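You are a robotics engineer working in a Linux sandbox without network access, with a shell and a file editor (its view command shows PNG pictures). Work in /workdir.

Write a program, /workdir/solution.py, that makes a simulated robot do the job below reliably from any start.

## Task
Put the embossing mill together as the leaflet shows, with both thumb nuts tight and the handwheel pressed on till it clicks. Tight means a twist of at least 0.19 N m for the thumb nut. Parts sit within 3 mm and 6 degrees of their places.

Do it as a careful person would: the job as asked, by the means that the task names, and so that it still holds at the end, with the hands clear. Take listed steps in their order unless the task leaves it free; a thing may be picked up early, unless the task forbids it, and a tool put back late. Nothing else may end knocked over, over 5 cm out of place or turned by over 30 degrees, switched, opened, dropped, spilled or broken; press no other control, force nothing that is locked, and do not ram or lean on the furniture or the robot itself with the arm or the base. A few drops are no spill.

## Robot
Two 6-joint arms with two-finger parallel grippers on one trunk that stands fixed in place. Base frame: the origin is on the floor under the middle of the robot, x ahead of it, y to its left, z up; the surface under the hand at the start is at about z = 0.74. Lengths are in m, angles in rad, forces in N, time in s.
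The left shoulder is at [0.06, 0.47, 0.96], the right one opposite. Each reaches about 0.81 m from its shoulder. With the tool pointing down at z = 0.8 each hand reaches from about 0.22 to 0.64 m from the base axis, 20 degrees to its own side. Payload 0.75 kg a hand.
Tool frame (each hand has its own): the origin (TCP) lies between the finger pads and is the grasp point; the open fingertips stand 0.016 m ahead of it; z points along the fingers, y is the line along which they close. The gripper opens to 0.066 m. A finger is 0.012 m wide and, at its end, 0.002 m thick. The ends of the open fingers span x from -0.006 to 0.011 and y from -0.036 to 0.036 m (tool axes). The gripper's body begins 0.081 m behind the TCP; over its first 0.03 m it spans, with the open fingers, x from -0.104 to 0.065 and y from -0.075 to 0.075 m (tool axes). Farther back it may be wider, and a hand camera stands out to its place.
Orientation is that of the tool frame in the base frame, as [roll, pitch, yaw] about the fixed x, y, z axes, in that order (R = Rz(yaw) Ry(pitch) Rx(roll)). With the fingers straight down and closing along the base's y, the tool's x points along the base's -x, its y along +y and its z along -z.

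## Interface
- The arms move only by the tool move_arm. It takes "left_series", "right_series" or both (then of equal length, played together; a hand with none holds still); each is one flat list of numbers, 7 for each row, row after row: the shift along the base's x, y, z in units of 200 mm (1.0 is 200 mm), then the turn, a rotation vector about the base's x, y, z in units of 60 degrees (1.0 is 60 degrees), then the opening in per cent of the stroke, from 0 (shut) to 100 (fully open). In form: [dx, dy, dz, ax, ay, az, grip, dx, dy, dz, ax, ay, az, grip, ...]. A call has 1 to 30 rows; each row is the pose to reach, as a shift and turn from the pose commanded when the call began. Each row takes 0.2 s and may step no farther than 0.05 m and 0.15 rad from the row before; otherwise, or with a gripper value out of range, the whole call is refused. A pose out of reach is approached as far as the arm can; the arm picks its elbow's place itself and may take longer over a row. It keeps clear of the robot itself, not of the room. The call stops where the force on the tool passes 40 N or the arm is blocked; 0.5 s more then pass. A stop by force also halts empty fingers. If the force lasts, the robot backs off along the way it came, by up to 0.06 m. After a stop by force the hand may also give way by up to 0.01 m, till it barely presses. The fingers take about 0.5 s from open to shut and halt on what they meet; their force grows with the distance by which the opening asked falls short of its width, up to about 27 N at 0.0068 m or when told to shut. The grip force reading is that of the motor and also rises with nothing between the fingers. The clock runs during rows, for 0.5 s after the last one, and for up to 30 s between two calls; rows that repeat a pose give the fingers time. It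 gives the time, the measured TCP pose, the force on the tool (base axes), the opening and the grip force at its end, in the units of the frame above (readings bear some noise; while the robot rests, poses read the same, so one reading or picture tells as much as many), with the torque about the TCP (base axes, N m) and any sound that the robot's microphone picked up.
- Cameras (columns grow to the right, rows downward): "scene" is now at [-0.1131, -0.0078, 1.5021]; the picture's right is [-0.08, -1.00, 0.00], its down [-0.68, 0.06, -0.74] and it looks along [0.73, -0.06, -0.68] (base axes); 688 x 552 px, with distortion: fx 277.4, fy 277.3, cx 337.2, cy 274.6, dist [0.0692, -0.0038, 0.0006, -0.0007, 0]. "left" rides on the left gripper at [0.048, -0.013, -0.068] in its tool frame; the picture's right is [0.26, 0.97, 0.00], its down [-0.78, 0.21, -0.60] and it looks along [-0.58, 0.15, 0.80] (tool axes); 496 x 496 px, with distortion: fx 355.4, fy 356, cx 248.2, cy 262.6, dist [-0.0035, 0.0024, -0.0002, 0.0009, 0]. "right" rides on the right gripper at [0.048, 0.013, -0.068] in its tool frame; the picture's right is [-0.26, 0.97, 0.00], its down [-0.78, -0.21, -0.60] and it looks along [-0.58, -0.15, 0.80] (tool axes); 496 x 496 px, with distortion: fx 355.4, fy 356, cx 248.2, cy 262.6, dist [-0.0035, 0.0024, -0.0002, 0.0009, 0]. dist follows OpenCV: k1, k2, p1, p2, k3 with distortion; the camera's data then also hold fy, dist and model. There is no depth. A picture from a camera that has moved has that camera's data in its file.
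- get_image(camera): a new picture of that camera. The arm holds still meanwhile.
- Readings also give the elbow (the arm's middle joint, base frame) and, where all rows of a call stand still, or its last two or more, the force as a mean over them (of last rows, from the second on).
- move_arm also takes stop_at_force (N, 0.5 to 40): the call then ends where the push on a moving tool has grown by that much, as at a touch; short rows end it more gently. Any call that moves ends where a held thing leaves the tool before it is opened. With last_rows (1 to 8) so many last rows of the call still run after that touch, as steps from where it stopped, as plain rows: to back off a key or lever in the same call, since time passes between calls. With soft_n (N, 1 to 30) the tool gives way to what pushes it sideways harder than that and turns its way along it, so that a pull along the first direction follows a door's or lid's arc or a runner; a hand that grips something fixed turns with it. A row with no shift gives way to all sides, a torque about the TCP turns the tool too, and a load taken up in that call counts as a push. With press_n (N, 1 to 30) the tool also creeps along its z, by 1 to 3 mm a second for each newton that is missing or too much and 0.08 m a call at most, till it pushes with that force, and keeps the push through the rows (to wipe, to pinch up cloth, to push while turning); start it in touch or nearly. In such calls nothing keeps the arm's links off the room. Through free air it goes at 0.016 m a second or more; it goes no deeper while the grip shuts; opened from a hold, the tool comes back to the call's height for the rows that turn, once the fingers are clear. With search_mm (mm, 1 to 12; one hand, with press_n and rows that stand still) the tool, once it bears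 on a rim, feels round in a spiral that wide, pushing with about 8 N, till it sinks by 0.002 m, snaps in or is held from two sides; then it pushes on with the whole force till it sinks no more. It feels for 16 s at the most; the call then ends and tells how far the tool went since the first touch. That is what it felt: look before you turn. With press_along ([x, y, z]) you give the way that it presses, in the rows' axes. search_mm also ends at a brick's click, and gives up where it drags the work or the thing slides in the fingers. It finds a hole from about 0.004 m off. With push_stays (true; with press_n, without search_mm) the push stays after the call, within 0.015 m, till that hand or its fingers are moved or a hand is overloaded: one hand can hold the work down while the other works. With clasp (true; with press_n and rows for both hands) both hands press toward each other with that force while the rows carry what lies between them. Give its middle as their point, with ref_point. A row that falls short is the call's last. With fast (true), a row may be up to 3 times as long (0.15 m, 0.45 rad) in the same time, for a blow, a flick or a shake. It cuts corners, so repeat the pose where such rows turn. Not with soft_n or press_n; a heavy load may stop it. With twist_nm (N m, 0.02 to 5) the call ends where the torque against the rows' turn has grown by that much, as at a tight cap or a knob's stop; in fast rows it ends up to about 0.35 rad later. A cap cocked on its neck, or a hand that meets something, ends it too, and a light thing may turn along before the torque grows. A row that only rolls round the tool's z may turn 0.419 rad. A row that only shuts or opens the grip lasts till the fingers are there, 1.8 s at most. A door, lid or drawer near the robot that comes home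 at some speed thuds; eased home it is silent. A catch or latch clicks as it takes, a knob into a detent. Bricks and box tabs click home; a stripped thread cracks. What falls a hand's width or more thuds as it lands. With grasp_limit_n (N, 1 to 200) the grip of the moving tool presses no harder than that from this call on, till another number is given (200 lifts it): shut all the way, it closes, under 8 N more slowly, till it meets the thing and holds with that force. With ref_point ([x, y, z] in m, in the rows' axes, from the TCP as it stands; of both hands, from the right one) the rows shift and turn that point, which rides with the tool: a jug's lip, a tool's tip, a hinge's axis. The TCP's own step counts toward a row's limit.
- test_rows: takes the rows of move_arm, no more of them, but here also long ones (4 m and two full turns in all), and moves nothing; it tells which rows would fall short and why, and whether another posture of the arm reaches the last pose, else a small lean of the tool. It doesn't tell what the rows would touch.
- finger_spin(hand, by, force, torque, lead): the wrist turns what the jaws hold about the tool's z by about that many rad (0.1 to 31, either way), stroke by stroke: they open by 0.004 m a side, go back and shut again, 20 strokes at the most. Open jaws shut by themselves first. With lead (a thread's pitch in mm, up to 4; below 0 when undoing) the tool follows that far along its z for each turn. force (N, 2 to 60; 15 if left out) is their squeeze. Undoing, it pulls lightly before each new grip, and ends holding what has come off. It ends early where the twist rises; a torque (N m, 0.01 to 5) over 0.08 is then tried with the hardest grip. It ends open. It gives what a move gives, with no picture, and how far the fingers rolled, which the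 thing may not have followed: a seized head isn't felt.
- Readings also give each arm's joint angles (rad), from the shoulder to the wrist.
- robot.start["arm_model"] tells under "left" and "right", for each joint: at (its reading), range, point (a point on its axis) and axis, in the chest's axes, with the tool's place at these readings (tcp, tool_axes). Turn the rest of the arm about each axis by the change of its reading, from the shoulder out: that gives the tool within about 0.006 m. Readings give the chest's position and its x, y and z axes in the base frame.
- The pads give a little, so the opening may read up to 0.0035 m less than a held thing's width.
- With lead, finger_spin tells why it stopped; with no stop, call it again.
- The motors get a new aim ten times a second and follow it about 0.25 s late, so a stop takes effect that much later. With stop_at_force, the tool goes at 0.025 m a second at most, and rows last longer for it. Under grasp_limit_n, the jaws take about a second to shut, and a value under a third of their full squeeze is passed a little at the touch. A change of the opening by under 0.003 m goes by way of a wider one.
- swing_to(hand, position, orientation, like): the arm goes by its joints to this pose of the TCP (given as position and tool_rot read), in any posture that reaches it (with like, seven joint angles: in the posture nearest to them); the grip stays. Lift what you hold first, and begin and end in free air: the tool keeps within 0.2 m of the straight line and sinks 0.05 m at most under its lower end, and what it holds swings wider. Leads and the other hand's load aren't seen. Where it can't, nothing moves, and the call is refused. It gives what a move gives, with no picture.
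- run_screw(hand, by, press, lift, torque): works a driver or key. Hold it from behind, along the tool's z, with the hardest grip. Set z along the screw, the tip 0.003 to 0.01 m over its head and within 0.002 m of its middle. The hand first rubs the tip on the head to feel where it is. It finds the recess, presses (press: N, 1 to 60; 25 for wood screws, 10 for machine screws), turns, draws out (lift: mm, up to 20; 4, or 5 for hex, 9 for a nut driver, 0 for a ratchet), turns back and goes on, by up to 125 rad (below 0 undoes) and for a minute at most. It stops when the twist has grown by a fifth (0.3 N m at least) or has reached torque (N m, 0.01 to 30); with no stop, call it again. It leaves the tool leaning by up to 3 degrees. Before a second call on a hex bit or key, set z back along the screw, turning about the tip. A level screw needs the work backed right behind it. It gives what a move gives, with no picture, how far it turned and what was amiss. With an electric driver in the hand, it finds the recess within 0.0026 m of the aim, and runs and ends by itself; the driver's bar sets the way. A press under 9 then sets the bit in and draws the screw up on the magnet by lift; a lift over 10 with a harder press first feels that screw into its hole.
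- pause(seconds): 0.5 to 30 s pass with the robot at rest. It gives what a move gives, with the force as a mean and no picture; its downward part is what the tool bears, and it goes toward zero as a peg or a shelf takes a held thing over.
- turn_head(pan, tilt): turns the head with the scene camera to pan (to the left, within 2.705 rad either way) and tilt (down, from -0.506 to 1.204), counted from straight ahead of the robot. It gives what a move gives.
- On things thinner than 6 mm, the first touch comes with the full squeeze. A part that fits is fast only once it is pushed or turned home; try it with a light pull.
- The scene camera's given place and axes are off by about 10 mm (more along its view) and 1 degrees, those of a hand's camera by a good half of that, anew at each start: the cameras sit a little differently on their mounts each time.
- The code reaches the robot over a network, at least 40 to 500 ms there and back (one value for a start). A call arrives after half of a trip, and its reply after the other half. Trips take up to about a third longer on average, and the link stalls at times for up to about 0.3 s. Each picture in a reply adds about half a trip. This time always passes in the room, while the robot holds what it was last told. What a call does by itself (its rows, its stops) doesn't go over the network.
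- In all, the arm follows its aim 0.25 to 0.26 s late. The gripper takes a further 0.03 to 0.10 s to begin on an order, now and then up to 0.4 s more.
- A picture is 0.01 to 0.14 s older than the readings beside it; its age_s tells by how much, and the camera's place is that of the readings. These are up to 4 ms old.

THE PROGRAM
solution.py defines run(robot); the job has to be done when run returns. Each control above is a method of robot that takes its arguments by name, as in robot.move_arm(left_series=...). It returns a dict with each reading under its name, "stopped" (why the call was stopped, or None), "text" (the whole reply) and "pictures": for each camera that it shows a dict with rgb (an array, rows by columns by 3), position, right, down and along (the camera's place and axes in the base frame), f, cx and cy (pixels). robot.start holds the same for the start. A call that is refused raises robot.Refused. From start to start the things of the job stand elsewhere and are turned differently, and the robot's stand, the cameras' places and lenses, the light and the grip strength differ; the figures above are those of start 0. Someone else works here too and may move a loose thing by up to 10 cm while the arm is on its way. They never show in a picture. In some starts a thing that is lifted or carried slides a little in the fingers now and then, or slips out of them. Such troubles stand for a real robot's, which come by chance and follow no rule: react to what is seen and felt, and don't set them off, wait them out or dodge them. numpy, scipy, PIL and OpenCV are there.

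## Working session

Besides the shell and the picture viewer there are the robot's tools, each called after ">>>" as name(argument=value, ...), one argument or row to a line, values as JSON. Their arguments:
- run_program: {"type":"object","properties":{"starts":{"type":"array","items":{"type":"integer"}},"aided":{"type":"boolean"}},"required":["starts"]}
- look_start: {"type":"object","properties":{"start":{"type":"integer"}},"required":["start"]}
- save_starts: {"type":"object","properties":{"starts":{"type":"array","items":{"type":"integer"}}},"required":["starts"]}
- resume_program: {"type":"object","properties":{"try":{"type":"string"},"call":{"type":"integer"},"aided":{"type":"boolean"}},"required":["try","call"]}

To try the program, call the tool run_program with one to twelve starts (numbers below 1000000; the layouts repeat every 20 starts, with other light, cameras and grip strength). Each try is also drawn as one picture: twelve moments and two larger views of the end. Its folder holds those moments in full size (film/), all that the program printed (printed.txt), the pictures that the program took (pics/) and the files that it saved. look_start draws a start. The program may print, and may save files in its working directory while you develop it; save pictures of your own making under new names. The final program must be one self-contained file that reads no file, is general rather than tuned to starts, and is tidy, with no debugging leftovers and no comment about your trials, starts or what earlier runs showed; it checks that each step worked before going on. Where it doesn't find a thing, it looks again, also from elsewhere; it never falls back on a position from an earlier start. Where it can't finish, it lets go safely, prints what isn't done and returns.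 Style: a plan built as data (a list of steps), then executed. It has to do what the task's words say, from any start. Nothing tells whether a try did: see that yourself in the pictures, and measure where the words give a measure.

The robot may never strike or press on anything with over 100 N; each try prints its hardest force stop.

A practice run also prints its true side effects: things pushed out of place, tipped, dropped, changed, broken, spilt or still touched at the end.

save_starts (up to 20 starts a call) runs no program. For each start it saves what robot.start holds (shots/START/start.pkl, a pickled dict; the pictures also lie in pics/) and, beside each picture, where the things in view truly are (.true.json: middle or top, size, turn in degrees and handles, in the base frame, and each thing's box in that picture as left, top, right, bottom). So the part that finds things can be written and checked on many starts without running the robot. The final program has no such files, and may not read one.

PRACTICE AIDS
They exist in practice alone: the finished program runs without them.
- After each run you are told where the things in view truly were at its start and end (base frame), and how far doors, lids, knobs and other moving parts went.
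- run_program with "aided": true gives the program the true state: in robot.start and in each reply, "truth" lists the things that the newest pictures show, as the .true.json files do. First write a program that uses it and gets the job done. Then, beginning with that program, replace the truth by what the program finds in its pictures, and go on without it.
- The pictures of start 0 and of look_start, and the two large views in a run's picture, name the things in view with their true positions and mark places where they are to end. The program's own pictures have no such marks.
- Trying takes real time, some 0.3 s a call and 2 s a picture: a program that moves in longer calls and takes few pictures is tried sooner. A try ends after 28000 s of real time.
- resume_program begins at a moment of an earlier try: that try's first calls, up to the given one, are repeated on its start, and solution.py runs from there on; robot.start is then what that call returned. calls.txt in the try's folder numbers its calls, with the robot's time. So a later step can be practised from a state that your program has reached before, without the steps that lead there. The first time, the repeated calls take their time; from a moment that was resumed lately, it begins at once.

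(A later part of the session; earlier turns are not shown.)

```bash
cd /workdir; cat src/h_job.py src/j_plan.py debug.py
```

```text
# ---------------------------------------------------------------- seeing where things are

WORKPLACE = shift(328, -25, TABLE) @ turn(EZ, -70)      # where both hands reach all of the frame from above
SCAN = [(560, -60), (580, -310), (600, 200), (380, -200), (380, 170), (560, -440), (580, 340), (690, -50), (340, 0)]
FRAME_SEEN = 0.46                                       # the least score of a true sighting
NEW_STAND = 1 / np.r_[14, 14, np.inf, np.inf, np.inf, 0.07]     # a frame seen this far off has been moved


def levelled(T):
    """The frame's pose as it stands on the table."""
    return shift(*apply(T, FRAME.middle)[:2], TABLE) @ turn(EZ, heading(T))


class Bench:
    """The arms, and what they have seen of the frame and the parts."""

    def __init__(self, robot):
        self.robot = robot
        self.arms = [Arm(robot, 'right'), Arm(robot, 'left')]
        self.busy = list(self.arms)         # the arms that are not at their resting places
        self.frame, self.loose = None, []
        self.seats = []                     # (kind, pose in the frame) of the parts put in
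        self.sightings = []                 # (arm, joints, camera pose in the frame, number of the frame's stand)
        self.stands = []
        self.built = FRAME                  # the frame with those parts in it
        self.hints = []                     # places near which a lost part is looked for first
        self.insertion = None               # the part that is being put in

    @property
    def mill(self):
        return [self.frame] + [Thing(kind, self.frame.pose @ seat) for kind, seat in self.seats]

    def add(self, kind, seat):
        self.seats.append((kind, seat))
        self.built = replace(FRAME, shape=FRAME.shape.carrying([(kind.shape, seat) for kind, seat in self.seats]))

    def rest(self, arm):
        side = np.sign(SHOULDERS[arm.side][1])
        arm.travel(shift(290, 330 * side, 970) @ turn(EZ, -30 * side) @ DOWN)
        if arm in self.busy:
            self.busy.remove(arm)

    def use(self, arm):
        """Gives the bench to one arm."""
        for other in list(self.busy):
            if other is not arm:
                self.rest(other)
        self.busy = [arm]

    def look(self, arm, point, distance, roll=0.0, lean=0.0):
        T = view(arm, np.asarray(point, float), distance, roll, lean)
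        if T is None:
            return None
        self.use(arm)
        arm.travel(T)
        return arm.picture()

    def by_nearness(self, point):
        return sorted(self.arms, key=lambda arm: (bool(arm.held), np.linalg.norm(SHOULDERS[arm.side][:2] - point[:2])))

    # -- calibration

    def calibrate_camera(self, arm):
        """Finds the camera's true place on the hand from the fingers' outlines, and the table's colour."""
        self.rest(arm)
        cov = spread(7, 0.35)
        for width in (STROKE, 42, 54, STROKE):
            arm.open(width)
            picture, fingers = arm.picture(), finger_shape(round(arm.width, 1))
            picture.fingers, T = [], arm.tool
            for _ in range(5):
                found = fit(picture, fingers, T, carried(cov, picture.eye, T[:3, 3]), keep=8)
                T = found.pose
                if found.score > 0.65:
                    break
            if found.score > 0.6:
                arm.mount = inv(T) @ picture.camera
                cov = carried(found.cov, T[:3, 3], picture.eye) + spread(0.25, 0.02)
                if arm.white is not None:
                    return arm.open()
                side = np.sign(SHOULDERS[arm.side][1])
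                bare = picture.project(np.array([(x, side * y, TABLE) for x in range(250, 430, 6)
                                                 for y in range(120, 390, 6)], float))
                colours = picture.sample(picture.smooth, bare[picture.inside(bare)][None])[0]
                colours = colours[colours[:, 1] > 0.7 * np.percentile(colours[:, 1], 80)]
                unclipped = colours[colours.max(1) < 248]
                arm.white = np.median(unclipped if len(unclipped) > 20 else colours, 0)
        raise Trouble(f'the {arm.side} camera does not show the fingers clearly')

    def adjust(self):
        """The joint offsets of both arms, and the frame's stands, that best explain all sightings."""
        def misses(x):
            out = [x[:12] / 0.04]
            for arm, joints, camera, stand in self.sightings:
                a, (sx, sy, yaw) = 6 * self.arms.index(arm), x[12:].reshape(-1, 3)[stand]
                seen = shift(sx, sy, TABLE) @ turn(EZ, yaw) @ camera @ inv(arm.mount)
                out.append(difference(seen, forward(arm.side, joints + x[a:a + 6])) / ([1.2] * 3 + [0.005] * 3))
            return np.concatenate(out)
        start = np.concatenate([arm.offsets for arm in self.arms] + self.stands)
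        x = least_squares(misses, start, loss='soft_l1', f_scale=2, x_scale='jac').x
        self.arms[0].offsets, self.arms[1].offsets = x[:6], x[6:12]
        self.stands = list(x[12:].reshape(-1, 3))
        self.frame.pose = shift(*self.stands[-1][:2], TABLE) @ turn(EZ, self.stands[-1][2])

    def sight(self, arm, picture):
        """Adds a sighting of the frame; if it is not where it was, it has a new stand."""
        known, shape, found = any(a is arm for a, *_ in self.sightings), self.built.shape, None
        for mm, degrees in ((0, 0), (25, 15)) if known else ():
            T = self.frame.pose
            cov = carried(spread(5, 1.2), arm.tool[:3, 3], T[:3, 3]) + spread((mm, mm, 0), (0, 0, degrees))
            found = fit(picture, shape, T, cov, keep=8)
            if found.score > FRAME_SEEN:
                break
        if not found or found.score <= FRAME_SEEN:
            found = next(iter(find(picture, self.built, 1.5 if known else 4)), None)
            if not found or found.score <= FRAME_SEEN:
                return False
            facing = EX if self.frame is None else self.frame.pose[:3, 1]
            T = max((found.pose @ twin for twin in HALF_TURN), key=lambda U: U[:3, 1] @ facing)
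            found = fit(picture, shape, T, carried(spread(1, 0.5), picture.eye, T[:3, 3]))
        if self.frame is None or known and np.linalg.norm(difference(found.pose, self.frame.pose) * NEW_STAND) > 1:
            self.frame = Thing(FRAME, levelled(found.pose))
            self.new_stand()
        self.sightings.append((arm, arm.joints, inv(found.pose) @ picture.camera, len(self.stands) - 1))
        self.adjust()
        return True

    def new_stand(self):
        self.stands.append(np.r_[self.frame.pose[:2, 3], heading(self.frame.pose)])

    def search_frame(self):
        """Looks where the frame was, and then over the whole bench, until it is seen."""
        points = SCAN
        if self.frame:
            points = [self.frame.pose[:2, 3]] + SCAN
            self.new_stand()
        for point in points:
            for arm in self.by_nearness(np.array(point)):
                picture = self.look(arm, (*point, TABLE + 40), 350)
                if picture and self.sight(arm, picture):
                    return
        raise Trouble('the mill frame is not to be seen')

    def measure_frame(self, rolls):
        """Looks at the frame from several sides with each hand, which also calibrates the arms."""
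        for arm in sorted(self.arms, key=lambda a: a not in self.busy):
            seen = 0
            for roll in [*rolls, 30, -30, 110, -110]:
                if seen < len(rolls):
                    picture = self.look(arm, self.frame.middle, 290, roll, 10 * (roll == 0))
                    seen += bool(picture and self.sight(arm, picture))
            if not seen:
                raise Trouble(f'the {arm.side} camera does not show the mill frame')

    # -- close looks

    def see_frame(self, arm, picture, seat=None, kind=None):
        """The frame's pose as this picture shows it, close to the hand."""
        others = [(arm.held.kind.shape, arm.tool @ arm.hold)] if arm.held else []
        others += [(kind.shape, self.frame.pose @ seat)] if kind else []
        T, best = self.frame.pose, None
        for mm, degrees in ((2, 1), (6, 3), (15, 8)):
            cov = carried(spread(2, 0.5), arm.tool[:3, 3], T[:3, 3]) + spread((mm, mm, 0), (0, 0, degrees))
            found = fit(picture, self.built.shape, T, cov, others)
            best = found if best is None or found.score > best.score + 0.03 else best
            if best.score > 0.48:
                break
        if best.score < 0.33:
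            raise Trouble('the mill frame is not where it was')
        self.frame.pose = levelled(best.pose)
        return best.pose

    def see_hold(self, arm, picture, frame=None):
        """Renews the pose of the held part in the hand; it may have slid in the fingers."""
        kind, tool = arm.held.kind, arm.tool
        T, pivot = tool @ arm.hold, apply(tool, (3.4, 0, 12))
        others = [] if frame is None else [(self.built.shape, frame)]
        best = None
        for mm, degrees in ((0.6, 1.0), (2.5, 5), (6, 14)):
            cov = carried(spread((mm, 0.4, mm), (1.2, degrees, 1.2), tool), pivot, T[:3, 3])
            found = fit(picture, kind.shape, T, cov, others)
            best = found if best is None or found.score > best.score + 0.05 else best
            if mm > 1 and best.score > 0.45:
                break
        if best.score < 0.25:
            raise Trouble(f'the {kind.name} is not to be seen in the hand')
        arm.hold = inv(tool) @ kind.nearest(best.pose, T)

    def see_part(self, arm, picture, thing, mm):
        """Renews the pose of a lying part; False if it is not there."""
        kind, others = thing.kind, [t.body for t in self.loose + self.mill if t is not thing]
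        best = None
        for scale, tilt in ((1, 0.7), (2.5, 0.7), (1.5, 6)):
            cov = spread(mm * scale, (tilt, tilt, 1.2 * mm * scale))
            found = fit(picture, kind.shape, thing.pose, carried(cov, thing.middle, thing.pose[:3, 3]), others)
            best = found if best is None or found.score > best.score + 0.05 else best
            if best.score > 0.52:
                break
        if best.score > 0.42:
            thing.pose = kind.nearest(right_way_round(picture, kind, best, others).pose, thing.pose)
        return best.score > 0.42

    # -- surveys

    def note(self, picture, kinds):
        """Enters the loose parts that a picture shows."""
        for kind in kinds:
            for found in find(picture, kind, others=[thing.body for thing in self.mill]):
                thing = Thing(kind, found.pose)
                near = [t for t in self.loose + self.mill[1:] if np.linalg.norm(t.middle - thing.middle) < 18
                        or t.kind.shape.depth(apply(inv(t.pose), thing.middle[None]))[0] > -3]
                if found.score > 0.45 and not near:
                    self.loose.append(thing)

    def survey(self, wanted, points):
        """Looks at the points, from changing sides, until as many parts of each kind are known as wanted."""
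        def missing():
            return [kind for kind, count in wanted.items() if sum(t.kind is kind for t in self.loose) < count]
        for roll in (0, 70, -70):
            for point in points:
                if not missing():
                    return
                for arm in self.by_nearness(np.array(point)):
                    picture = self.look(arm, (*point[:2], TABLE + 20), 310, roll)
                    if picture:
                        self.note(picture, missing())
                        break
        if missing():
            raise Trouble('not to be seen: ' + ', '.join(kind.name for kind in missing()))


# ---------------------------------------------------------------- the plan

@dataclass
class Step:
    title: str
    actions: tuple
    kind: Kind = None
    seat: np.ndarray = None     # the part's pose in the frame
    contacts: tuple = ()        # (distance from the seat where the part meets a guide, how well it has to be in line)
    way: np.ndarray = field(default_factory=lambda: EZ)


SET_IN = (put_in, check_seat)
SCREW_ON = (start_nut, run_nut_down, tighten_nut, check_seat)
PRESS_ON = (slide_on, press_home, check_seat)
SIDES = {'far from the handwheel': -HOUSING, 'by the handwheel': HOUSING}
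PLAN = [
    Step('find the frame and the parts', (prepare,)),
    Step('slide the frame within reach of both hands', (bring_frame,)),
    Step('rubber roller', SET_IN, RUBBER_ROLLER, shift(z=40), ((61, 1.5), (8, 0.7))),
    *[Step(f'bearing {side}', SET_IN, BEARING, shift(x, 0, 45), ((51, 0.7),)) for side, x in SIDES.items()],
    Step('brass roller', SET_IN, BRASS_ROLLER, shift(z=72), ((29, 1.5), (7, 0.7))),
    *[Step(f'pressure block {side}', SET_IN, BLOCK, shift(x, 0, 72), ((24, 0.7),)) for side, x in SIDES.items()],
    *[Step(f'clamp bar {side}', SET_IN, BAR, shift(x, 0, POST_TOP), ((20, 0.6),)) for side, x in SIDES.items()],
    *[Step(f'thumb nut {side}', SCREW_ON, NUT, shift(x, POST, 104), ((13, 0.6),)) for side, x in SIDES.items()],
    *[Step(f'feed table {side}', SET_IN, FEED_TABLE, shift(0, y, 48), ((6, 0.7),))
      for side, y in (('by the studs', PILLAR[1]), ('by the dowels', -PILLAR[1]))],
    Step('handwheel', PRESS_ON, WHEEL, shift(68, 0, 72), ((16, 0.7),), EX),
]
ATTEMPTS = 5


def clear(bench, arm):
    """Gets a hand into free air, and notes whether it still holds its part."""
    if arm.held and arm.width < arm.gripped - 4:
        bench.hints.insert(0, arm.tool[:2, 3])
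        arm.held = None
    if not arm.held and arm.opening == 0:
        arm.open(arm.width + 8)
    arm.anchor()
    if not arm.held:
        arm.open()


def recover(bench):
    for arm in bench.busy:
        clear(bench, arm)
    if bench.frame:
        bench.search_frame()


def carry_out(bench, step):
    """Goes through a step's actions; one that fails is tried anew."""
    done = 0
    for attempt in range(ATTEMPTS):
        try:
            if attempt:
                recover(bench)
            while done < len(step.actions):
                step.actions[done](bench, step)
                done += 1
            return True
        except (Trouble, bench.robot.Refused) as trouble:
            print(f'{step.title}: {trouble}')
            done *= not isinstance(trouble, Lost)
    return False


def withdraw(bench):
    """Sets down what a hand still holds, and takes both hands out of the way."""
    for arm in list(bench.busy):
        for _ in range(2):
            try:
                clear(bench, arm)
                if arm.held:
                    put_aside(bench, arm)
                bench.rest(arm)
                break
            except (Trouble, bench.robot.Refused) as trouble:
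                print(f'withdrawing the {arm.side} hand: {trouble}')


def run(robot):
    bench, steps = Bench(robot), list(PLAN)
    while steps and carry_out(bench, steps[0]):
        steps.pop(0)
    withdraw(bench)
    print('Not done: ' + '; '.join(step.title for step in steps) if steps else 'The mill is put together.')


# ======== development appendix
import pickle, time, traceback, base64, zlib
np.set_printoptions(precision=2, suppress=True, linewidth=200)
KINDS = [FRAME, RUBBER_ROLLER, BRASS_ROLLER, BEARING, BLOCK, BAR, NUT, FEED_TABLE, WHEEL]
DBG = dict(log=[], calls=0, pics=[], fits=[], states={}, t0=time.time())
def _name(shape): return next((k.name for k in KINDS if k.shape is shape), 'fingers' if FINGER in shape.stuff else 'mill frame')
def _deg(t): return t * np.r_[1, 1, 1, [57.3] * 3]
class Spy:
    def __init__(s, r): s._r = r; s.start = r.start; s.Refused = r.Refused
    def __getattr__(s, name):
        def f(**kw):
            out = getattr(s._r, name)(**kw); DBG['calls'] += 1
            extra = [l for l in out['text'].split('\n') if not l.startswith(('t:', 'left_', 'right_', 'chest', 'head', 'left j', 'right j'))]
            extra = [l for l in extra if not l.startswith('stop')]
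            if name != 'get_image' and (extra or out.get('stopped')): print('   reply', name, extra, out.get('stopped'))
            return out
        return f
_picture = Arm.picture
def picture(self):
    p = _picture(self); p.number = len(DBG['pics'])
    DBG['pics'].append(dict(side=self.side, camera=p.camera, tool=self.tool, width=self.width, white=self.white, call=DBG['calls'], joints=self.joints,
        data=dict(f=p.focal[0], fy=p.focal[1], cx=p.centre[0], cy=p.centre[1], dist=p.dist), png=cv2.imencode('.png', p.rgb)[1]))
    print(f'  P{p.number} {self.side} call {DBG["calls"]} tool {self.tool[:3,3]} w {self.width:.1f}')
    return p
Arm.picture = picture
_fit = fit
def fit(picture, shape, prior, cov, others=(), keep=5):
    f = _fit(picture, shape, prior, cov, others, keep)
    DBG['fits'].append(dict(pic=picture.number, name=_name(shape), prior=prior, cov=cov, others=[(_name(s), T) for s, T in others], pose=f.pose, score=f.score))
    if traceback.extract_stack()[-2].name not in ('find', 'right_way_round'):
        print(f'    fit {_name(shape)} {f.score:.2f} e{f.evidence:.0f} d{_deg(difference(f.pose, prior))} sd{_deg(np.sqrt(np.diag(f.cov)))}')
    return f
_follow = Arm.follow
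def follow(self, path, stride=28.0, free=True):
    _follow(self, path, stride, free)
    print(f'      mv{"" if free else " contact"} {self.side[0]} c{DBG["calls"]} err {_deg(difference(self.tool, self.at(path[-1])))} F {self.reply[self.side + "_contact_force"]} w {self.width:.1f}')
Arm.follow = follow
def wrap(cls, name, after):
    old = getattr(cls, name)
    def f(self, *a, **k):
        r = old(self, *a, **k); after(self, *a); return r
    setattr(cls, name, f)
wrap(Insertion, 'look', lambda s: print(f'   => along {s.offset:.2f} ({s.misfit[0].max():.1f}) aside {s.misfit[1]:.2f} off {_deg(difference(inv(s.frame) @ s.arm.tool @ s.arm.hold, s.seat))}'))
wrap(Arm, 'answered', lambda s, *a: DBG['log'].append((DBG['calls'], s.side, s.joints, s.command, s.reply[s.side + '_contact_force'], s.reply[s.side + '_wrist_torque'], s.held and s.held.kind.name)))
wrap(Arm, 'push', lambda s, v: print(f'      push {v} c{DBG["calls"]} tool {s.tool[:3,3]} F {s.reply[s.side + "_contact_force"]}'))
wrap(Bench, 'adjust', lambda s: print('   offsets', s.arms[0].offsets * 1000, s.arms[1].offsets * 1000, s.stands[-1]))
wrap(Bench, 'survey', lambda s, *a: print('   loose', [(t.kind.name, *np.round(t.middle).astype(int).tolist(), round(heading(t.pose))) for t in s.loose]))
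wrap(Bench, 'calibrate_camera', lambda s, arm: print('   mount', _deg(difference(arm.mount, MOUNTS[arm.side])), arm.white))
wrap(Arm, 'shut', lambda s, *a: print('   shut', s.width, s.reply[s.side + '_grasp_force']))
wrap(Arm, 'roll', lambda s, *a: print(f'      roll c{DBG["calls"]} q6 {s.joints[5]:.3f} twist {s.twist:.2f} F {s.reply[s.side + "_contact_force"]} w {s.width:.1f} t {s.reply["t"]}'))
_inspect = Insertion.inspect
def inspect(s):
    r = _inspect(s); print(f'   inspect {s.left_at:.1f} ({r:.1f}) score {DBG["fits"][-1]["score"]:.2f} frame {s.frame[:2,3]} {heading(s.frame):.1f}'); return r
Insertion.inspect = inspect
_pick = pick
def pick(bench, thing, choice):
    print(f' pick {thing.kind.name} at {thing.middle} by {choice.arm.side} cost {choice.cost:.1f} grip {choice.grip[:3,3]} leans {[round(angle(T[:3,2],-EZ)) for T in choice.tools]}')
    return _pick(bench, thing, choice)
def _state(b):
    arms = [{k: v for k, v in a.__dict__.items() if k not in ('robot', 'reply', 'held')} for a in b.arms]
    rest = {k: v for k, v in b.__dict__.items() if k not in ('robot', 'arms', 'busy', 'frame', 'loose', 'seats', 'sightings', 'built', 'insertion')}
    return dict(arms=arms, busy=[b.arms.index(a) for a in b.busy], frame=b.frame and b.frame.pose, loose=[(KINDS.index(t.kind), t.pose) for t in b.loose],
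                seats=[(KINDS.index(k), T) for k, T in b.seats], sightings=[(b.arms.index(s[0]),) + s[1:] for s in b.sightings], rest=rest)
_run, _init = run, Bench.__init__
def run(robot):
    todo, saved = RESUME
    def init(b, r):
        _init(b, r)
        if saved:
            s = pickle.loads(zlib.decompress(base64.b64decode(saved))); DBG['calls'] = s['calls']
            for a, d in zip(b.arms, s['arms']): a.__dict__.update(d)
            b.busy = [b.arms[i] for i in s['busy']]; b.frame = Thing(FRAME, s['frame']); b.loose = [Thing(KINDS[k], T) for k, T in s['loose']]
            [b.add(KINDS[k], T) for k, T in s['seats']]; b.sightings = [(b.arms[x[0]],) + x[1:] for x in s['sightings']]; b.__dict__.update(s['rest'])
    Bench.__init__ = init
    globals()['ATTEMPTS'] = ATTEMPTS if len(todo) > 6 else 2
    old = carry_out
    def wrapped_step(b, step):
        i = next(k for k, s in enumerate(PLAN) if s is step)
        if i not in DBG['states']: DBG['states'][i] = pickle.loads(pickle.dumps(dict(_state(b), calls=DBG['calls'])))
        if i not in todo: return True
        print(f'=== step {i} {step.title}: call {DBG["calls"]}, t {b.arms[0].reply["t"]}, {time.time() - DBG["t0"]:.0f} s real, {time.process_time():.0f} s cpu')
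        ok = old(b, step)
        if ok: DBG['states'][i + 1] = pickle.loads(pickle.dumps(dict(_state(b), calls=DBG['calls'])))
        return ok
    globals()['carry_out'] = wrapped_step
    try:
        _run(Spy(robot))
    except Exception:
        print(traceback.format_exc()[-900:])
    pickle.dump(DBG, open('dbg.pkl', 'wb'))
    print(f'END {DBG["calls"]} calls, {len(DBG["pics"])} pictures, {time.time() - DBG["t0"]:.0f} s real, {time.process_time():.0f} s cpu')
```

```bash
cd /workdir; cat src/i_skills.py
```

```text
# ---------------------------------------------------------------- handling

FRICTION_RADIUS = 113.0     # how far from its middle the frame bears on the table
SEATED = 2.9                # a part that is seen this near its seat, and goes no farther, is home
STAGES = [(330, -230), (340, 190), (290, -300), (300, 270), (400, -170), (420, 130), (500, -60)]


def source_site(bench, thing):
    others = [t for t in bench.loose + bench.mill if t is not thing]
    return Site(thing.pose, others, floor=thing.kind.foot(thing.pose), play=4)


def pick(bench, thing, choice):
    """Grips a lying part, steering by two looks at it, and lifts it; False if it does not lie as planned."""
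    arm, kind, site = choice.arm, thing.kind, source_site(bench, thing)
    bench.use(arm)
    arm.open()
    planned, hold = thing.pose, inv(choice.tools[0]) @ thing.pose
    arm.travel(withdrawn(choice.tools[0], site, 60))
    for distance, mm in ((24, 4.0), (12, 1.5)):
        if not bench.see_part(arm, arm.picture(), thing, mm):
            bench.loose.remove(thing)
            return False
        off = difference(thing.pose, planned)
        if np.linalg.norm(off[:3]) > 12 or np.linalg.norm(off[3:]) > 0.2:
            return False
        tool = thing.pose @ inv(hold)
        if distance == 12:
            arm.open(choice.width + 2 * site.play + 1)
        arm.move(withdrawn(tool, site, distance), stride=12)
    arm.settle(withdrawn(tool, site, 10), 0.9, tool[:3, 2], tries=3)
    arm.move(withdrawn(tool, site, 1), stride=4)
    arm.settle(tool, 0.9, np.zeros(3), tries=2)
    arm.shut()
    if abs(arm.width - choice.width) > 4:
        width = arm.width
        arm.open(choice.width + 2 * site.play)
        arm.move(withdrawn(tool, site, 40))
        raise Trouble(f'the fingers shut to {width:.1f} mm on the {kind.name}')
    arm.held, arm.hold = thing, nudged(hold, difference(inv(arm.tool) @ thing.pose, hold) * [1, 0, 1, 0, 1, 0])
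    arm.grip = choice.grip
    bench.loose.remove(thing)
    arm.move(shift(z=15) @ arm.tool, stride=6)
    arm.follow([arm.solve(arm.raised(arm.tool))])
    bench.see_hold(arm, arm.picture())
    return True


def let_go(arm, play, way, distance):
    """Opens the fingers a little and draws the hand back."""
    arm.relax()
    arm.held = None
    arm.open(arm.width + 2 * play + 1)
    arm.move(shift(*distance * way) @ arm.tool, stride=8)


def set_down(bench, arm, T):
    """Puts the held part on the table, at about that pose."""
    thing = arm.held
    tool = T @ inv(arm.hold)
    arm.travel(shift(z=25) @ tool)
    arm.settle(shift(z=8) @ tool, 1.0, tries=3)
    arm.move(shift(z=-4) @ tool, stride=3, free=False)
    thing.pose = arm.tool @ arm.hold
    thing.pose = shift(z=TABLE - thing.kind.foot(thing.pose)) @ thing.pose
    let_go(arm, 6, -tool[:3, 2], 35)
    bench.loose.append(thing)


def put_aside(bench, arm):
    """Frees a hand by setting its part down on a free spot."""
    kind = arm.held.kind
    for site in free_sites(bench, arm.held, SAME):
        choice = choose([arm], kind, [replace(site, floor=TABLE - 6)], [(inv(arm.hold), arm.width, 0)])
        if choice:
            return set_down(bench, arm, choice.tools[0] @ arm.hold)
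    raise Trouble(f'there is no room to set the {kind.name} down')


def fetch(bench, step):
    """Gets the step's part into a hand that can put it in, by way of a free spot on the table if need be."""
    kind = step.kind
    for arm in bench.arms:
        if arm.held:
            choice = choose([arm], kind, [target_site(bench, step)], [(arm.grip, arm.width, 0)])
            if choice and arm.strain(choice.tools[0] @ inv(arm.grip) @ inv(kind.nearest(arm.hold, inv(arm.grip)))) < 12:
                bench.use(arm)
                return choice
            put_aside(bench, arm)
    if not choose(bench.arms, kind, [target_site(bench, step)]):
        bring_frame(bench, step)
    target = target_site(bench, step)
    for _ in range(6):
        if not any(thing.kind is kind for thing in bench.loose):
            bench.survey({kind: 1}, bench.hints + SCAN)
        things = [thing for thing in bench.loose if thing.kind is kind]
        ways = [(choose(bench.arms, kind, [source_site(bench, thing), target]), thing) for thing in things]
        choice, thing = min((way for way in ways if way[0]), key=lambda way: way[0].cost, default=(None, things[0]))
        direct, lying = choice is not None, thing.pose
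        choice = choice or staging(bench, thing, target)
        if not pick(bench, thing, choice):
            if thing not in bench.loose:
                bench.survey({kind: len(things)}, [thing.middle] + SCAN)
        elif direct:
            return choice
        else:
            set_down(bench, choice.arm, choice.tools[1] @ inv(choice.tools[0]) @ lying)
    raise Trouble(f'the {kind.name} could not be picked up')


def free_sites(bench, thing, rest):
    """Places on the table where there is room for a part."""
    kind, others = thing.kind, [t for t in bench.loose + bench.mill if t is not thing]
    for spot in STAGES:
        for yaw in (-90, -45, 0, 45) if kind is not NUT else (0,):
            T = shift(*spot, TABLE - kind.foot(rest)) @ turn(EZ, yaw) @ rest
            if gap(kind.shape, T, others) >= 10:
                yield Site(T, others, play=4)


def staging(bench, thing, target):
    """A grip that takes the part to a spot from which it can be gripped for the target."""
    kind, ways = thing.kind, []
    for site in free_sites(bench, thing, SAME):
        if ways and np.linalg.norm((site.pose - ways[0][2].pose)[:2, 3]) > 1:
            break
        first = choose(bench.arms, kind, [source_site(bench, thing), site])
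        second = first and choose(bench.arms, kind, [site, target])
        if second:
            ways.append((first.cost + second.cost, first, site))
    if not ways:
        raise Trouble(f'no grip gets the {kind.name} from where it lies to its place')
    return min(ways, key=lambda way: way[0])[1]


def misfit(kind, T, goal, way):
    """How far the ends of a part stand off the goal along the way, and by how much at most they are off that line."""
    points = kind.middle + np.array([[1], [-1]]) * 0.42 * np.ptp(kind.corners, axis=0) * np.eye(3)[:, None]
    off = (apply(T, points) - apply(goal, points)).reshape(-1, 3)
    along = off @ way
    return along, np.linalg.norm(off - along[:, None] * way, axis=1).max()


class Insertion:
    """Steers a held part along a straight way to its seat in the frame."""

    def __init__(self, bench, choice, step):
        self.bench, self.arm, self.step, self.kind = bench, choice.arm, step, step.kind
        self.frame = bench.frame.pose
        self.seat = self.kind.nearest(step.seat, inv(self.frame) @ choice.tools[-1] @ self.arm.hold)
        self.left_at = None         # how far from its seat the part was let go

    @property
    def way(self):
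        return self.frame[:3, :3] @ self.step.way

    @property
    def misfit(self):
        return misfit(self.kind, self.arm.tool @ self.arm.hold, self.frame @ self.seat, self.way)

    @property
    def offset(self):
        return self.misfit[0].mean()

    def tool(self, offset):
        """The tool's pose with the part that far from its seat."""
        return shift(*offset * self.way) @ self.frame @ self.seat @ inv(self.arm.hold)

    def look(self):
        picture = self.arm.picture()
        self.frame = self.bench.see_frame(self.arm, picture)
        self.bench.see_hold(self.arm, picture, self.frame)

    def approach(self):
        self.arm.travel(self.tool(self.step.contacts[0][0] + 18))
        self.look()

    def align(self, offset, tolerance):
        """Brings the part in line at that distance from its seat, and checks it in a picture."""
        for attempt in range(3):
            self.arm.settle(self.tool(offset), 0.75 * tolerance, self.way, tries=6)
            self.look()
            if self.misfit[1] < tolerance * (1.4 + 0.5 * attempt) and abs(self.offset - offset) < 3:
                return

    def push(self, distance, gain, most):
        """Pushes the part on along its way, and toward its line."""
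        aside = (self.frame @ self.seat - self.arm.tool @ self.arm.hold)[:3, 3]
        aside -= self.way * (aside @ self.way)
        self.arm.push(np.clip(gain * aside, -most, most) - distance * self.way)

    def sink(self, depth, patience):
        """Advances the part till it is that far from its seat; while it stands on a rim, it is slid toward its line."""
        self.arm.move(self.tool(depth), stride=3.5, free=False)
        pressed = 0
        while self.offset > depth and pressed < patience:
            before = self.offset
            self.push(1.8 if pressed < 3 else 0.4, 1.5 if pressed else 0.8, 1.5)
            pressed = pressed + 1 if before - self.offset < 0.5 else 0
        return self.offset <= depth

    def back_off(self, contact):
        self.arm.move(self.tool(contact + 9), stride=6, free=False)
        self.look()

    def enter(self, contact, tolerance):
        """Gets the part past the place where it first meets its guides."""
        for _ in range(4):
            self.align(contact + 4, tolerance)
            if self.sink(max(contact - 4.5, 3), patience=6):
                return
            self.back_off(contact)
        raise Trouble(f'the {self.kind.name} does not go in')

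    def home(self):
        self.sink(-2.5, patience=2)
        self.look()
        return self.misfit[0].max() < SEATED

    def hand_over(self):
        """From now on the frame bears the part, and the hand must not lift it out."""
        self.left_at, self.arm.held = self.offset, None

    def release(self, play=3):
        """Leaves the part where it is, and draws the hand back to where its camera shows all of it."""
        if self.arm.held:
            self.hand_over()
        if self.arm.opening == 0:
            let_go(self.arm, play, self.way, min(self.step.contacts[0][0], 30) + 15)
            self.arm.open()

    def inspect(self):
        """Looks at the part that was let go, and gives how far its farther end is from the seat."""
        bench, arm, kind = self.bench, self.arm, self.kind
        self.frame = bench.frame.pose
        if np.linalg.norm((self.tool(30) - arm.tool)[:3, 3]) > 45:
            bench.use(arm)
            arm.travel(self.tool(35))
        picture, seat = arm.picture(), shift(*self.left_at * self.step.way) @ self.seat
        self.frame = bench.see_frame(arm, picture, seat, kind)
        goal, best = self.frame @ self.seat, None
        for mm, degrees in ((1.5, 1.5), (4, 6)):
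            found = fit(picture, kind.shape, self.frame @ seat, spread(mm, degrees), [(bench.built.shape, self.frame)])
            best = found if best is None or found.score > best.score + 0.05 else best
            if best.score > 0.45:
                break
        along, aside = misfit(kind, kind.nearest(best.pose, goal), goal, self.way)
        if best.score < 0.3 or aside > 3.5:
            bench.hints.insert(0, goal[:2, 3])
            raise Lost(f'the {kind.name} is not in its place')
        self.left_at = along.mean()
        return along.max()


def target_site(bench, step):
    F = bench.frame.pose
    return Site(F @ step.seat, bench.mill, way=F[:3, :3] @ step.way, play=3, upright=step.kind is NUT)


def bring_near(bench, step):
    bench.insertion = Insertion(bench, fetch(bench, step), step)
    bench.insertion.approach()
    return bench.insertion


def put_in(bench, step):
    insertion = bring_near(bench, step)
    for contact in step.contacts:
        insertion.enter(*contact)
    for _ in range(3):
        if insertion.home():
            return
        insertion.back_off(contact[0])
        insertion.enter(*contact)
    if not insertion.home():
        raise Trouble(f'the {step.kind.name} sticks {insertion.offset:.1f} mm short of its seat')


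def check_seat(bench, step):
    """Lets the part go and looks at it; one that has not come to its seat is taken out again."""
    insertion = bench.insertion
    insertion.release()
    if (high := insertion.inspect()) > SEATED:
        bench.loose.insert(0, Thing(step.kind, insertion.frame @ shift(*insertion.left_at * step.way) @ insertion.seat))
        raise Lost(f'the {step.kind.name} stands {high:.1f} mm off its seat')
    bench.add(step.kind, step.seat)


# -- the nuts

SWING = 2.75        # a stroke turns the wrist from this angle on one side to the same on the other
LIGHT = 12          # the grip for running a nut down, in N
SNUG, TIGHT = 0.15, 0.31    # wrist torques in N m; the latter allows for friction and for the reading's error


def start_nut(bench, step):
    """Sets the nut on its stud and gives it a first turn."""
    insertion = bring_near(bench, step)
    insertion.enter(*step.contacts[0])
    insertion.sink(3, patience=1)
    insertion.look()
    insertion.hand_over()
    insertion.arm.shut(LIGHT)
    insertion.arm.roll(SWING)


def regrip_nut(insertion, angle):
    """Opens the fingers, turns the wrist back to that angle and centres it over the nut; gives the nut's height."""
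    arm = insertion.arm
    if arm.opening == 0:
        arm.open(42)
        arm.push(8 * EZ)
        arm.roll(angle)
    height = insertion.inspect()
    T = insertion.frame @ shift(z=insertion.left_at + 22.5) @ insertion.step.seat @ DOWN
    T = arm.at(np.r_[arm.solve(T)[:5], angle])
    if abs(arm.joints[5] - angle) > 0.2:
        arm.move(shift(z=15) @ arm.at(np.r_[arm.solve(T)[:5], arm.joints[5]]))
        arm.roll(angle)
    arm.move(T, stride=4)
    arm.settle(T, 1.0, np.zeros(3), tries=3)
    return height


def run_nut_down(bench, step):
    """Turns the nut stroke by stroke until it bears on its bar."""
    insertion, arm, heights = bench.insertion, bench.insertion.arm, []
    while len(heights) < 4 or heights[-4] - heights[-1] > 0.8:
        heights.append(regrip_nut(insertion, -SWING))
        arm.shut(LIGHT)
        arm.push(-1.5 * EZ)
        near = heights[-1] < 2.3
        for angle in np.linspace(-SWING, SWING, 12 if near else 2)[1:]:
            arm.roll(angle)
            if near and arm.twist > SNUG:
                return
    raise Trouble(f'the thumb nut goes no farther, {heights[-1]:.1f} mm above its bar')


def tighten_nut(bench, step):
    insertion, arm = bench.insertion, bench.insertion.arm
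    regrip_nut(insertion, 0)
    arm.shut()
    if abs(arm.width - 23) > 4:
        raise Trouble('the fingers missed the thumb nut')
    unloaded = arm.twist
    while arm.command[5] < SWING:
        arm.roll(arm.command[5] + (0.03 if arm.twist - unloaded > 0.08 else 0.12))
        if min(arm.twist, arm.twist - unloaded) > TIGHT:
            return insertion.release(8)
    raise Trouble('the thumb nut does not come tight')


# -- the handwheel

def slide_on(bench, step):
    """Threads the wheel onto its shaft."""
    insertion, (contact, tolerance) = bring_near(bench, step), step.contacts[0]
    for _ in range(5):
        insertion.align(contact + 4, tolerance)
        insertion.arm.settle(insertion.tool(contact + 1), 0.5, insertion.way)
        for _ in range(9):
            insertion.push(2, 0.6, 1)
            if insertion.offset < contact - 8:
                return insertion.hand_over()
        insertion.back_off(contact)
    raise Trouble('the handwheel does not go onto its shaft')


def press_home(bench, step):
    """Presses the wheel on till it clicks; if nothing is heard, a light pull has to show that it is fast."""
    insertion, arm = bench.insertion, bench.insertion.arm
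    if arm.opening:
        insertion.inspect()
        arm.move(insertion.tool(insertion.left_at), stride=6)
        arm.shut()
    clicks = arm.clicks
    for _ in range(14):
        insertion.push(3.5, 0.3, 0.5)
        if arm.clicks > clicks:
            break
    else:
        arm.move(insertion.tool(0), free=False)
        for _ in range(5):
            insertion.push(-3, 0, 0)
            if insertion.offset > 4:
                insertion.left_at = insertion.offset
                raise Trouble('the handwheel has not clicked')
    insertion.left_at = 0.0
    insertion.release(8)


# -- the frame

def towed(T, hitch, middle):
    """The poses through which the frame slides when it is pulled by a point of its own till its middle is there."""
    path = [T]
    for _ in range(4):
        step = (middle + path[-1][:3, :3] @ hitch - apply(T, hitch)) * [1, 1, 0] / 20
        path = [T]
        for _ in range(20):
            lever = path[-1][:3, :3] @ hitch * [1, 1, 0]
            swing = np.degrees(np.cross(lever, step)[2] / (FRICTION_RADIUS ** 2 + lever @ lever))
            path.append(shift(*step) @ path[-1] @ about(hitch, EZ, swing))
    return path


def towing(bench, middle):
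    """The grip on a pillar that brings the frame there best turned, with the pads facing the pull; and its path."""
    start, ways = bench.frame.pose, []
    pull = unit(apply(inv(start), middle))
    for hitch in [np.array([sx * PILLAR[0], sy * PILLAR[1], 39]) for sx in SIGNS for sy in SIGNS]:
        path = towed(start, hitch, middle)
        grips = [(grip(hitch, side * apply(turn(EZ, askew), pull), lean, 5), 16.0, (askew / 20) ** 2 + abs(lean) / 20)
                 for askew in (0, -15, 15, -30, 30, -45, 45) for side in SIGNS for lean in range(-45, 46, 15)]
        sites = [Site(T, [Thing(kind, T @ seat) for kind, seat in [(FRAME, SAME)] + bench.seats] + bench.loose, play=4)
                 for T in (path[0], path[-1])]
        choice = choose(bench.arms, FRAME, sites, grips)
        if choice:
            ways.append((choice.cost + abs(wrapped(heading(path[-1]) - heading(WORKPLACE))) / 2, choice, path))
    if not ways:
        raise Trouble('the mill frame is out of reach')
    return min(ways, key=lambda way: way[0])[1:]


def tow(bench, middle):
    """Slides the frame over the table by one of its pillars."""
    choice, path = towing(bench, middle)
    arm = choice.arm
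    bench.use(arm)
    arm.open()
    arm.travel(path[0] @ choice.grip @ shift(z=-85))
    for distance in (35, 20):
        seen = bench.see_frame(arm, arm.picture())
        arm.move(seen @ choice.grip @ shift(z=-distance), stride=10)
        arm.open(choice.width + 9 + (distance > 20) * 20)
    arm.settle(seen @ choice.grip @ shift(z=-20), 0.9, arm.tool[:3, 2], tries=3)
    arm.move(seen @ choice.grip, stride=5)
    arm.shut()
    hold, lag = inv(path[0]) @ arm.tool, np.zeros(3)
    for i in (8, 14, 18, 20, 20, 20):
        if abs(arm.width - choice.width) > 4 or np.linalg.norm(lag) > 55:
            break
        aim = shift(*lag) @ path[i] @ hold
        arm.move(aim, stride=9, free=False)
        lag = (aim - arm.tool)[:3, 3] * [1, 1, 0]
        bench.frame.pose = levelled(arm.tool @ inv(hold))
        if np.linalg.norm((path[-1] @ hold - arm.tool)[:2, 3]) < 6:
            break
    let_go(arm, 4, -arm.tool[:3, 2], 45)
    arm.open()
    bench.search_frame()


def prepare(bench, step):
    for arm in bench.arms:
        if arm.white is None:
            bench.calibrate_camera(arm)
    bench.search_frame()
    bench.measure_frame((0, 75, -75))
    bench.survey(Counter(step.kind for step in PLAN if step.kind), SCAN[1:3] * 2 + SCAN)


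def bring_frame(bench, step):
    """Tows the frame straight out from between the boards, and then sideways to the workplace."""
    for _ in range(6):
        off = (WORKPLACE - bench.frame.pose)[:3, 3]
        if np.abs(off).max() < 20:
            return bench.measure_frame((0, 80))
        tow(bench, WORKPLACE[:3, 3] - off * EY * (off[0] < -50))
    raise Trouble('the mill frame does not come to the workplace')
```

```bash
cd /workdir; ls runs | tail -8; f=runs/029_start1/printed.txt; awk '/=== step 12/{p=1} p' $f | cut -c1-190 | head -60
```

```text
025_start0
026_start0
027_start0
028_start0
029_start1
029_start2
029_start4
029_start5
=== step 12 feed table by the studs: call 767, t 1329.9, 980 s real, 106 s cpu
 pick feed table at [508.63 151.78 756.82] by left cost 2.6 grip [  0.  -17.4  18.5] leans [0, 0]
      mv r c768 err [ 0.47 -0.21  6.06  0.61 -0.87  0.1 ] F [4.0, 2.1, 0.4] w 65.7
      mv l c770 err [ 0.14 -1.17  3.99 -0.1  -0.39  0.01] F [1.3, -1.2, 2.8] w 65.8
  P131 left call 771 tool [525.9  150.88 835.37] w 65.8
    fit feed table 0.90 e93 d[-5.97  1.51  1.76  0.02 -0.04  0.56] sd[0.11 0.09 0.31 0.61 0.56 0.25]
      mv l c772 err [ 0.15 -0.86  0.57 -0.2  -0.09  0.27] F [2.1, -1.2, 1.9] w 65.8
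  P132 left call 773 tool [520.05 152.78 797.72] w 65.8
    fit feed table 0.88 e118 d[-0.64  0.39 -0.92  0.05 -0.21 -0.07] sd[0.06 0.06 0.18 0.5  0.38 0.17]
      mv l c775 err [ 0.31 -0.18  0.72  0.    0.12 -0.16] F [2.1, -1.2, 2.3] w 65.8
      mv l c776 err [-0.62  0.44 -0.67  0.04  0.09 -0.09] F [-0.9, 1.2, 1.4] w 65.8
   shut 56.7 32.7
      mv l c778 err [-1.62  0.69 -5.56  0.42  0.4   0.17] F [0.6, 0.1, -5.1] w 56.7
      mv l c779 err [ 0.26  0.45  1.58 -0.16 -0.3  -0.01] F [1.9, -0.4, -2.5] w 56.7
  P133 left call 780 tool [517.6  155.43 900.41] w 56.7
    fit feed table 0.70 e74 d[-0.3  -0.24 -0.24 -0.12 -0.99  0.28] sd[0.06 0.08 0.14 0.48 0.36 0.21]
    fit feed table 0.72 e77 d[-0.31 -0.24 -0.32 -0.14 -1.42  0.19] sd[0.05 0.08 0.16 0.48 0.38 0.2 ]
      mv l c781 err [-1.94 -2.54  2.95 -0.37 -0.08 -0.5 ] F [1.1, -1.4, 1.2] w 56.7
  P134 left call 782 tool [381.2   -2.98 833.44] w 56.7
    fit mill frame 0.64 e29 d[ 0.13 -0.31 -0.95 -0.08 -0.11  0.24] sd[0.29 0.37 0.44 0.38 0.28 0.24]
    fit feed table 0.69 e67 d[ 0.09  0.17  0.18 -0.12  0.89 -0.07] sd[0.07 0.08 0.15 0.54 0.3  0.22]
    fit feed table 0.69 e68 d[ 0.09  0.17  0.19 -0.19  1.02 -0.03] sd[0.07 0.07 0.15 0.53 0.31 0.21]
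   => along 28.02 (28.4) aside 3.16 off [ 1.67 -2.42 28.02 -1.   -0.11 -0.8 ]
      mv l c783 err [ 0.24 -0.81  1.37 -0.12  0.18  0.11] F [0.6, -1.0, 1.5] w 56.7
      mv l c784 err [ 0.1   0.64 -2.82  0.14  0.11  0.07] F [-2.3, 2.7, 0.3] w 56.7
      mv l c785 err [-1.03  0.62 -0.42  0.46  0.02 -0.08] F [-1.5, 3.2, -3.0] w 56.7
      mv l c786 err [ 0.53 -1.1   0.19 -0.31 -0.1  -0.  ] F [2.9, -5.5, -1.7] w 56.7
      mv l c787 err [-0.66  1.4  -2.97  0.22  0.18  0.04] F [6.9, -9.6, -2.1] w 56.7
      mv l c788 err [ 0.33  0.83 -0.86  0.25 -0.12 -0.07] F [-0.7, 1.4, -2.3] w 56.7
  P135 left call 789 tool [383.     0.24 814.61] w 56.7
    fit mill frame 0.66 e28 d[-0.02  0.64 -0.97 -0.    0.07 -0.31] sd[0.34 0.46 0.4  0.38 0.3  0.29]
    fit feed table 0.70 e70 d[0.   0.   0.01 0.06 0.1  0.06] sd[0.07 0.07 0.14 0.53 0.3  0.22]
    fit feed table 0.70 e70 d[-0.   -0.    0.02  0.02  0.11  0.05] sd[0.07 0.07 0.14 0.54 0.32 0.23]
   => along 9.01 (9.2) aside 0.72 off [-0.53  0.36  9.01  0.18  0.38  0.32]
      mv contact l c790 err [ 0.7  -1.67  4.25 -0.3  -0.01 -0.01] F [-0.1, -0.7, 8.3] w 56.7
      push [-0.56  1.41 -1.8 ] c791 tool [383.99  -1.67 810.4 ] F [5.3, -7.2, 9.9]
      push [-0.94  1.26 -1.8 ] c792 tool [384.03  -1.46 809.91] F [5.1, -7.2, 9.9]
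      push [-1.03  1.18 -1.8 ] c793 tool [382.24   0.12 804.23] F [6.6, -10.0, 6.3]
      mv contact l c794 err [-0.38 -0.2   1.33 -0.05  0.16  0.1 ] F [-6.5, 9.2, 2.1] w 56.8
      push [ 0.34  0.2  -1.8 ] c795 tool [382.48  -0.54 804.33] F [-4.5, 7.4, 3.2]
      push [ 0.62  0.39 -1.8 ] c796 tool [382.57  -0.62 804.24] F [-5.4, 7.5, 5.4]
  P136 left call 797 tool [382.57  -0.62 804.24] w 56.8
    fit mill frame 0.62 e23 d[ 0.32  0.05 -0.94 -0.1   0.03 -0.07] sd[0.44 0.39 0.45 0.3  0.42 0.25]
    fit feed table 0.39 e19 d[-0.21  0.02 -1.02  0.5  -0.24 -0.2 ] sd[0.14 0.23 0.38 0.65 0.7  0.21]
    fit feed table 0.79 e84 d[-0.65 -0.1   3.04 -2.46  9.07 -0.1 ] sd[0.05 0.06 0.13 0.48 0.23 0.14]
   => along 1.70 (5.6) aside 1.33 off [ 0.09 -1.43  1.75 -9.56  0.48  0.08]
      mv contact l c798 err [ 1.31  0.08 -3.15 -0.08  0.51  0.71] F [5.8, -10.1, -1.9] w 56.8
  P137 left call 799 tool [382.5   -0.73 817.1 ] w 56.8
    fit mill frame 0.70 e30 d[-0.88 -0.54 -0.5  -0.2   0.11  0.22] sd[0.29 0.47 0.42 0.34 0.36 0.28]
    fit feed table 0.82 e88 d[-0.01 -0.02  0.03 -0.01  0.06  0.03] sd[0.06 0.07 0.12 0.47 0.22 0.19]
    fit feed table 0.82 e88 d[-0.01 -0.02  0.03 -0.01  0.06  0.03] sd[0.06 0.07 0.12 0.47 0.23 0.19]
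   => along 11.66 (11.9) aside 2.28 off [ 0.59  1.94 11.66 -0.47  0.17  0.53]
      mv l c800 err [ 2.03  1.46  0.78 -0.17  0.06  0.22] F [-0.9, 3.8, -1.8] w 56.8
      mv l c801 err [ 3.08 -0.28  0.8  -0.41 -0.12  0.29] F [5.4, -8.3, -1.8] w 56.8
      mv l c802 err [ 2.46  0.88  1.   -0.06 -0.04  0.34] F [6.0, -7.1, -1.5] w 56.8
      mv l c803 err [ 2.46  1.15  1.04  0.11 -0.26  0.29] F [6.0, -5.4, -1.5] w 56.8
      mv l c804 err [ 2.35  1.15  1.12  0.08 -0.27  0.27] F [8.3, -8.3, 0.5] w 56.8
      mv l c805 err [ 2.28  1.3   0.1  -0.25 -0.14 -0.04] F [9.3, -8.3, 3.2] w 56.8
  P138 left call 806 tool [382.63   0.41 815.67] w 56.8
    fit mill frame 0.69 e29 d[-0.54 -0.21 -0.78 -0.08  0.01  0.  ] sd[0.28 0.51 0.54 0.42 0.44 0.29]
```

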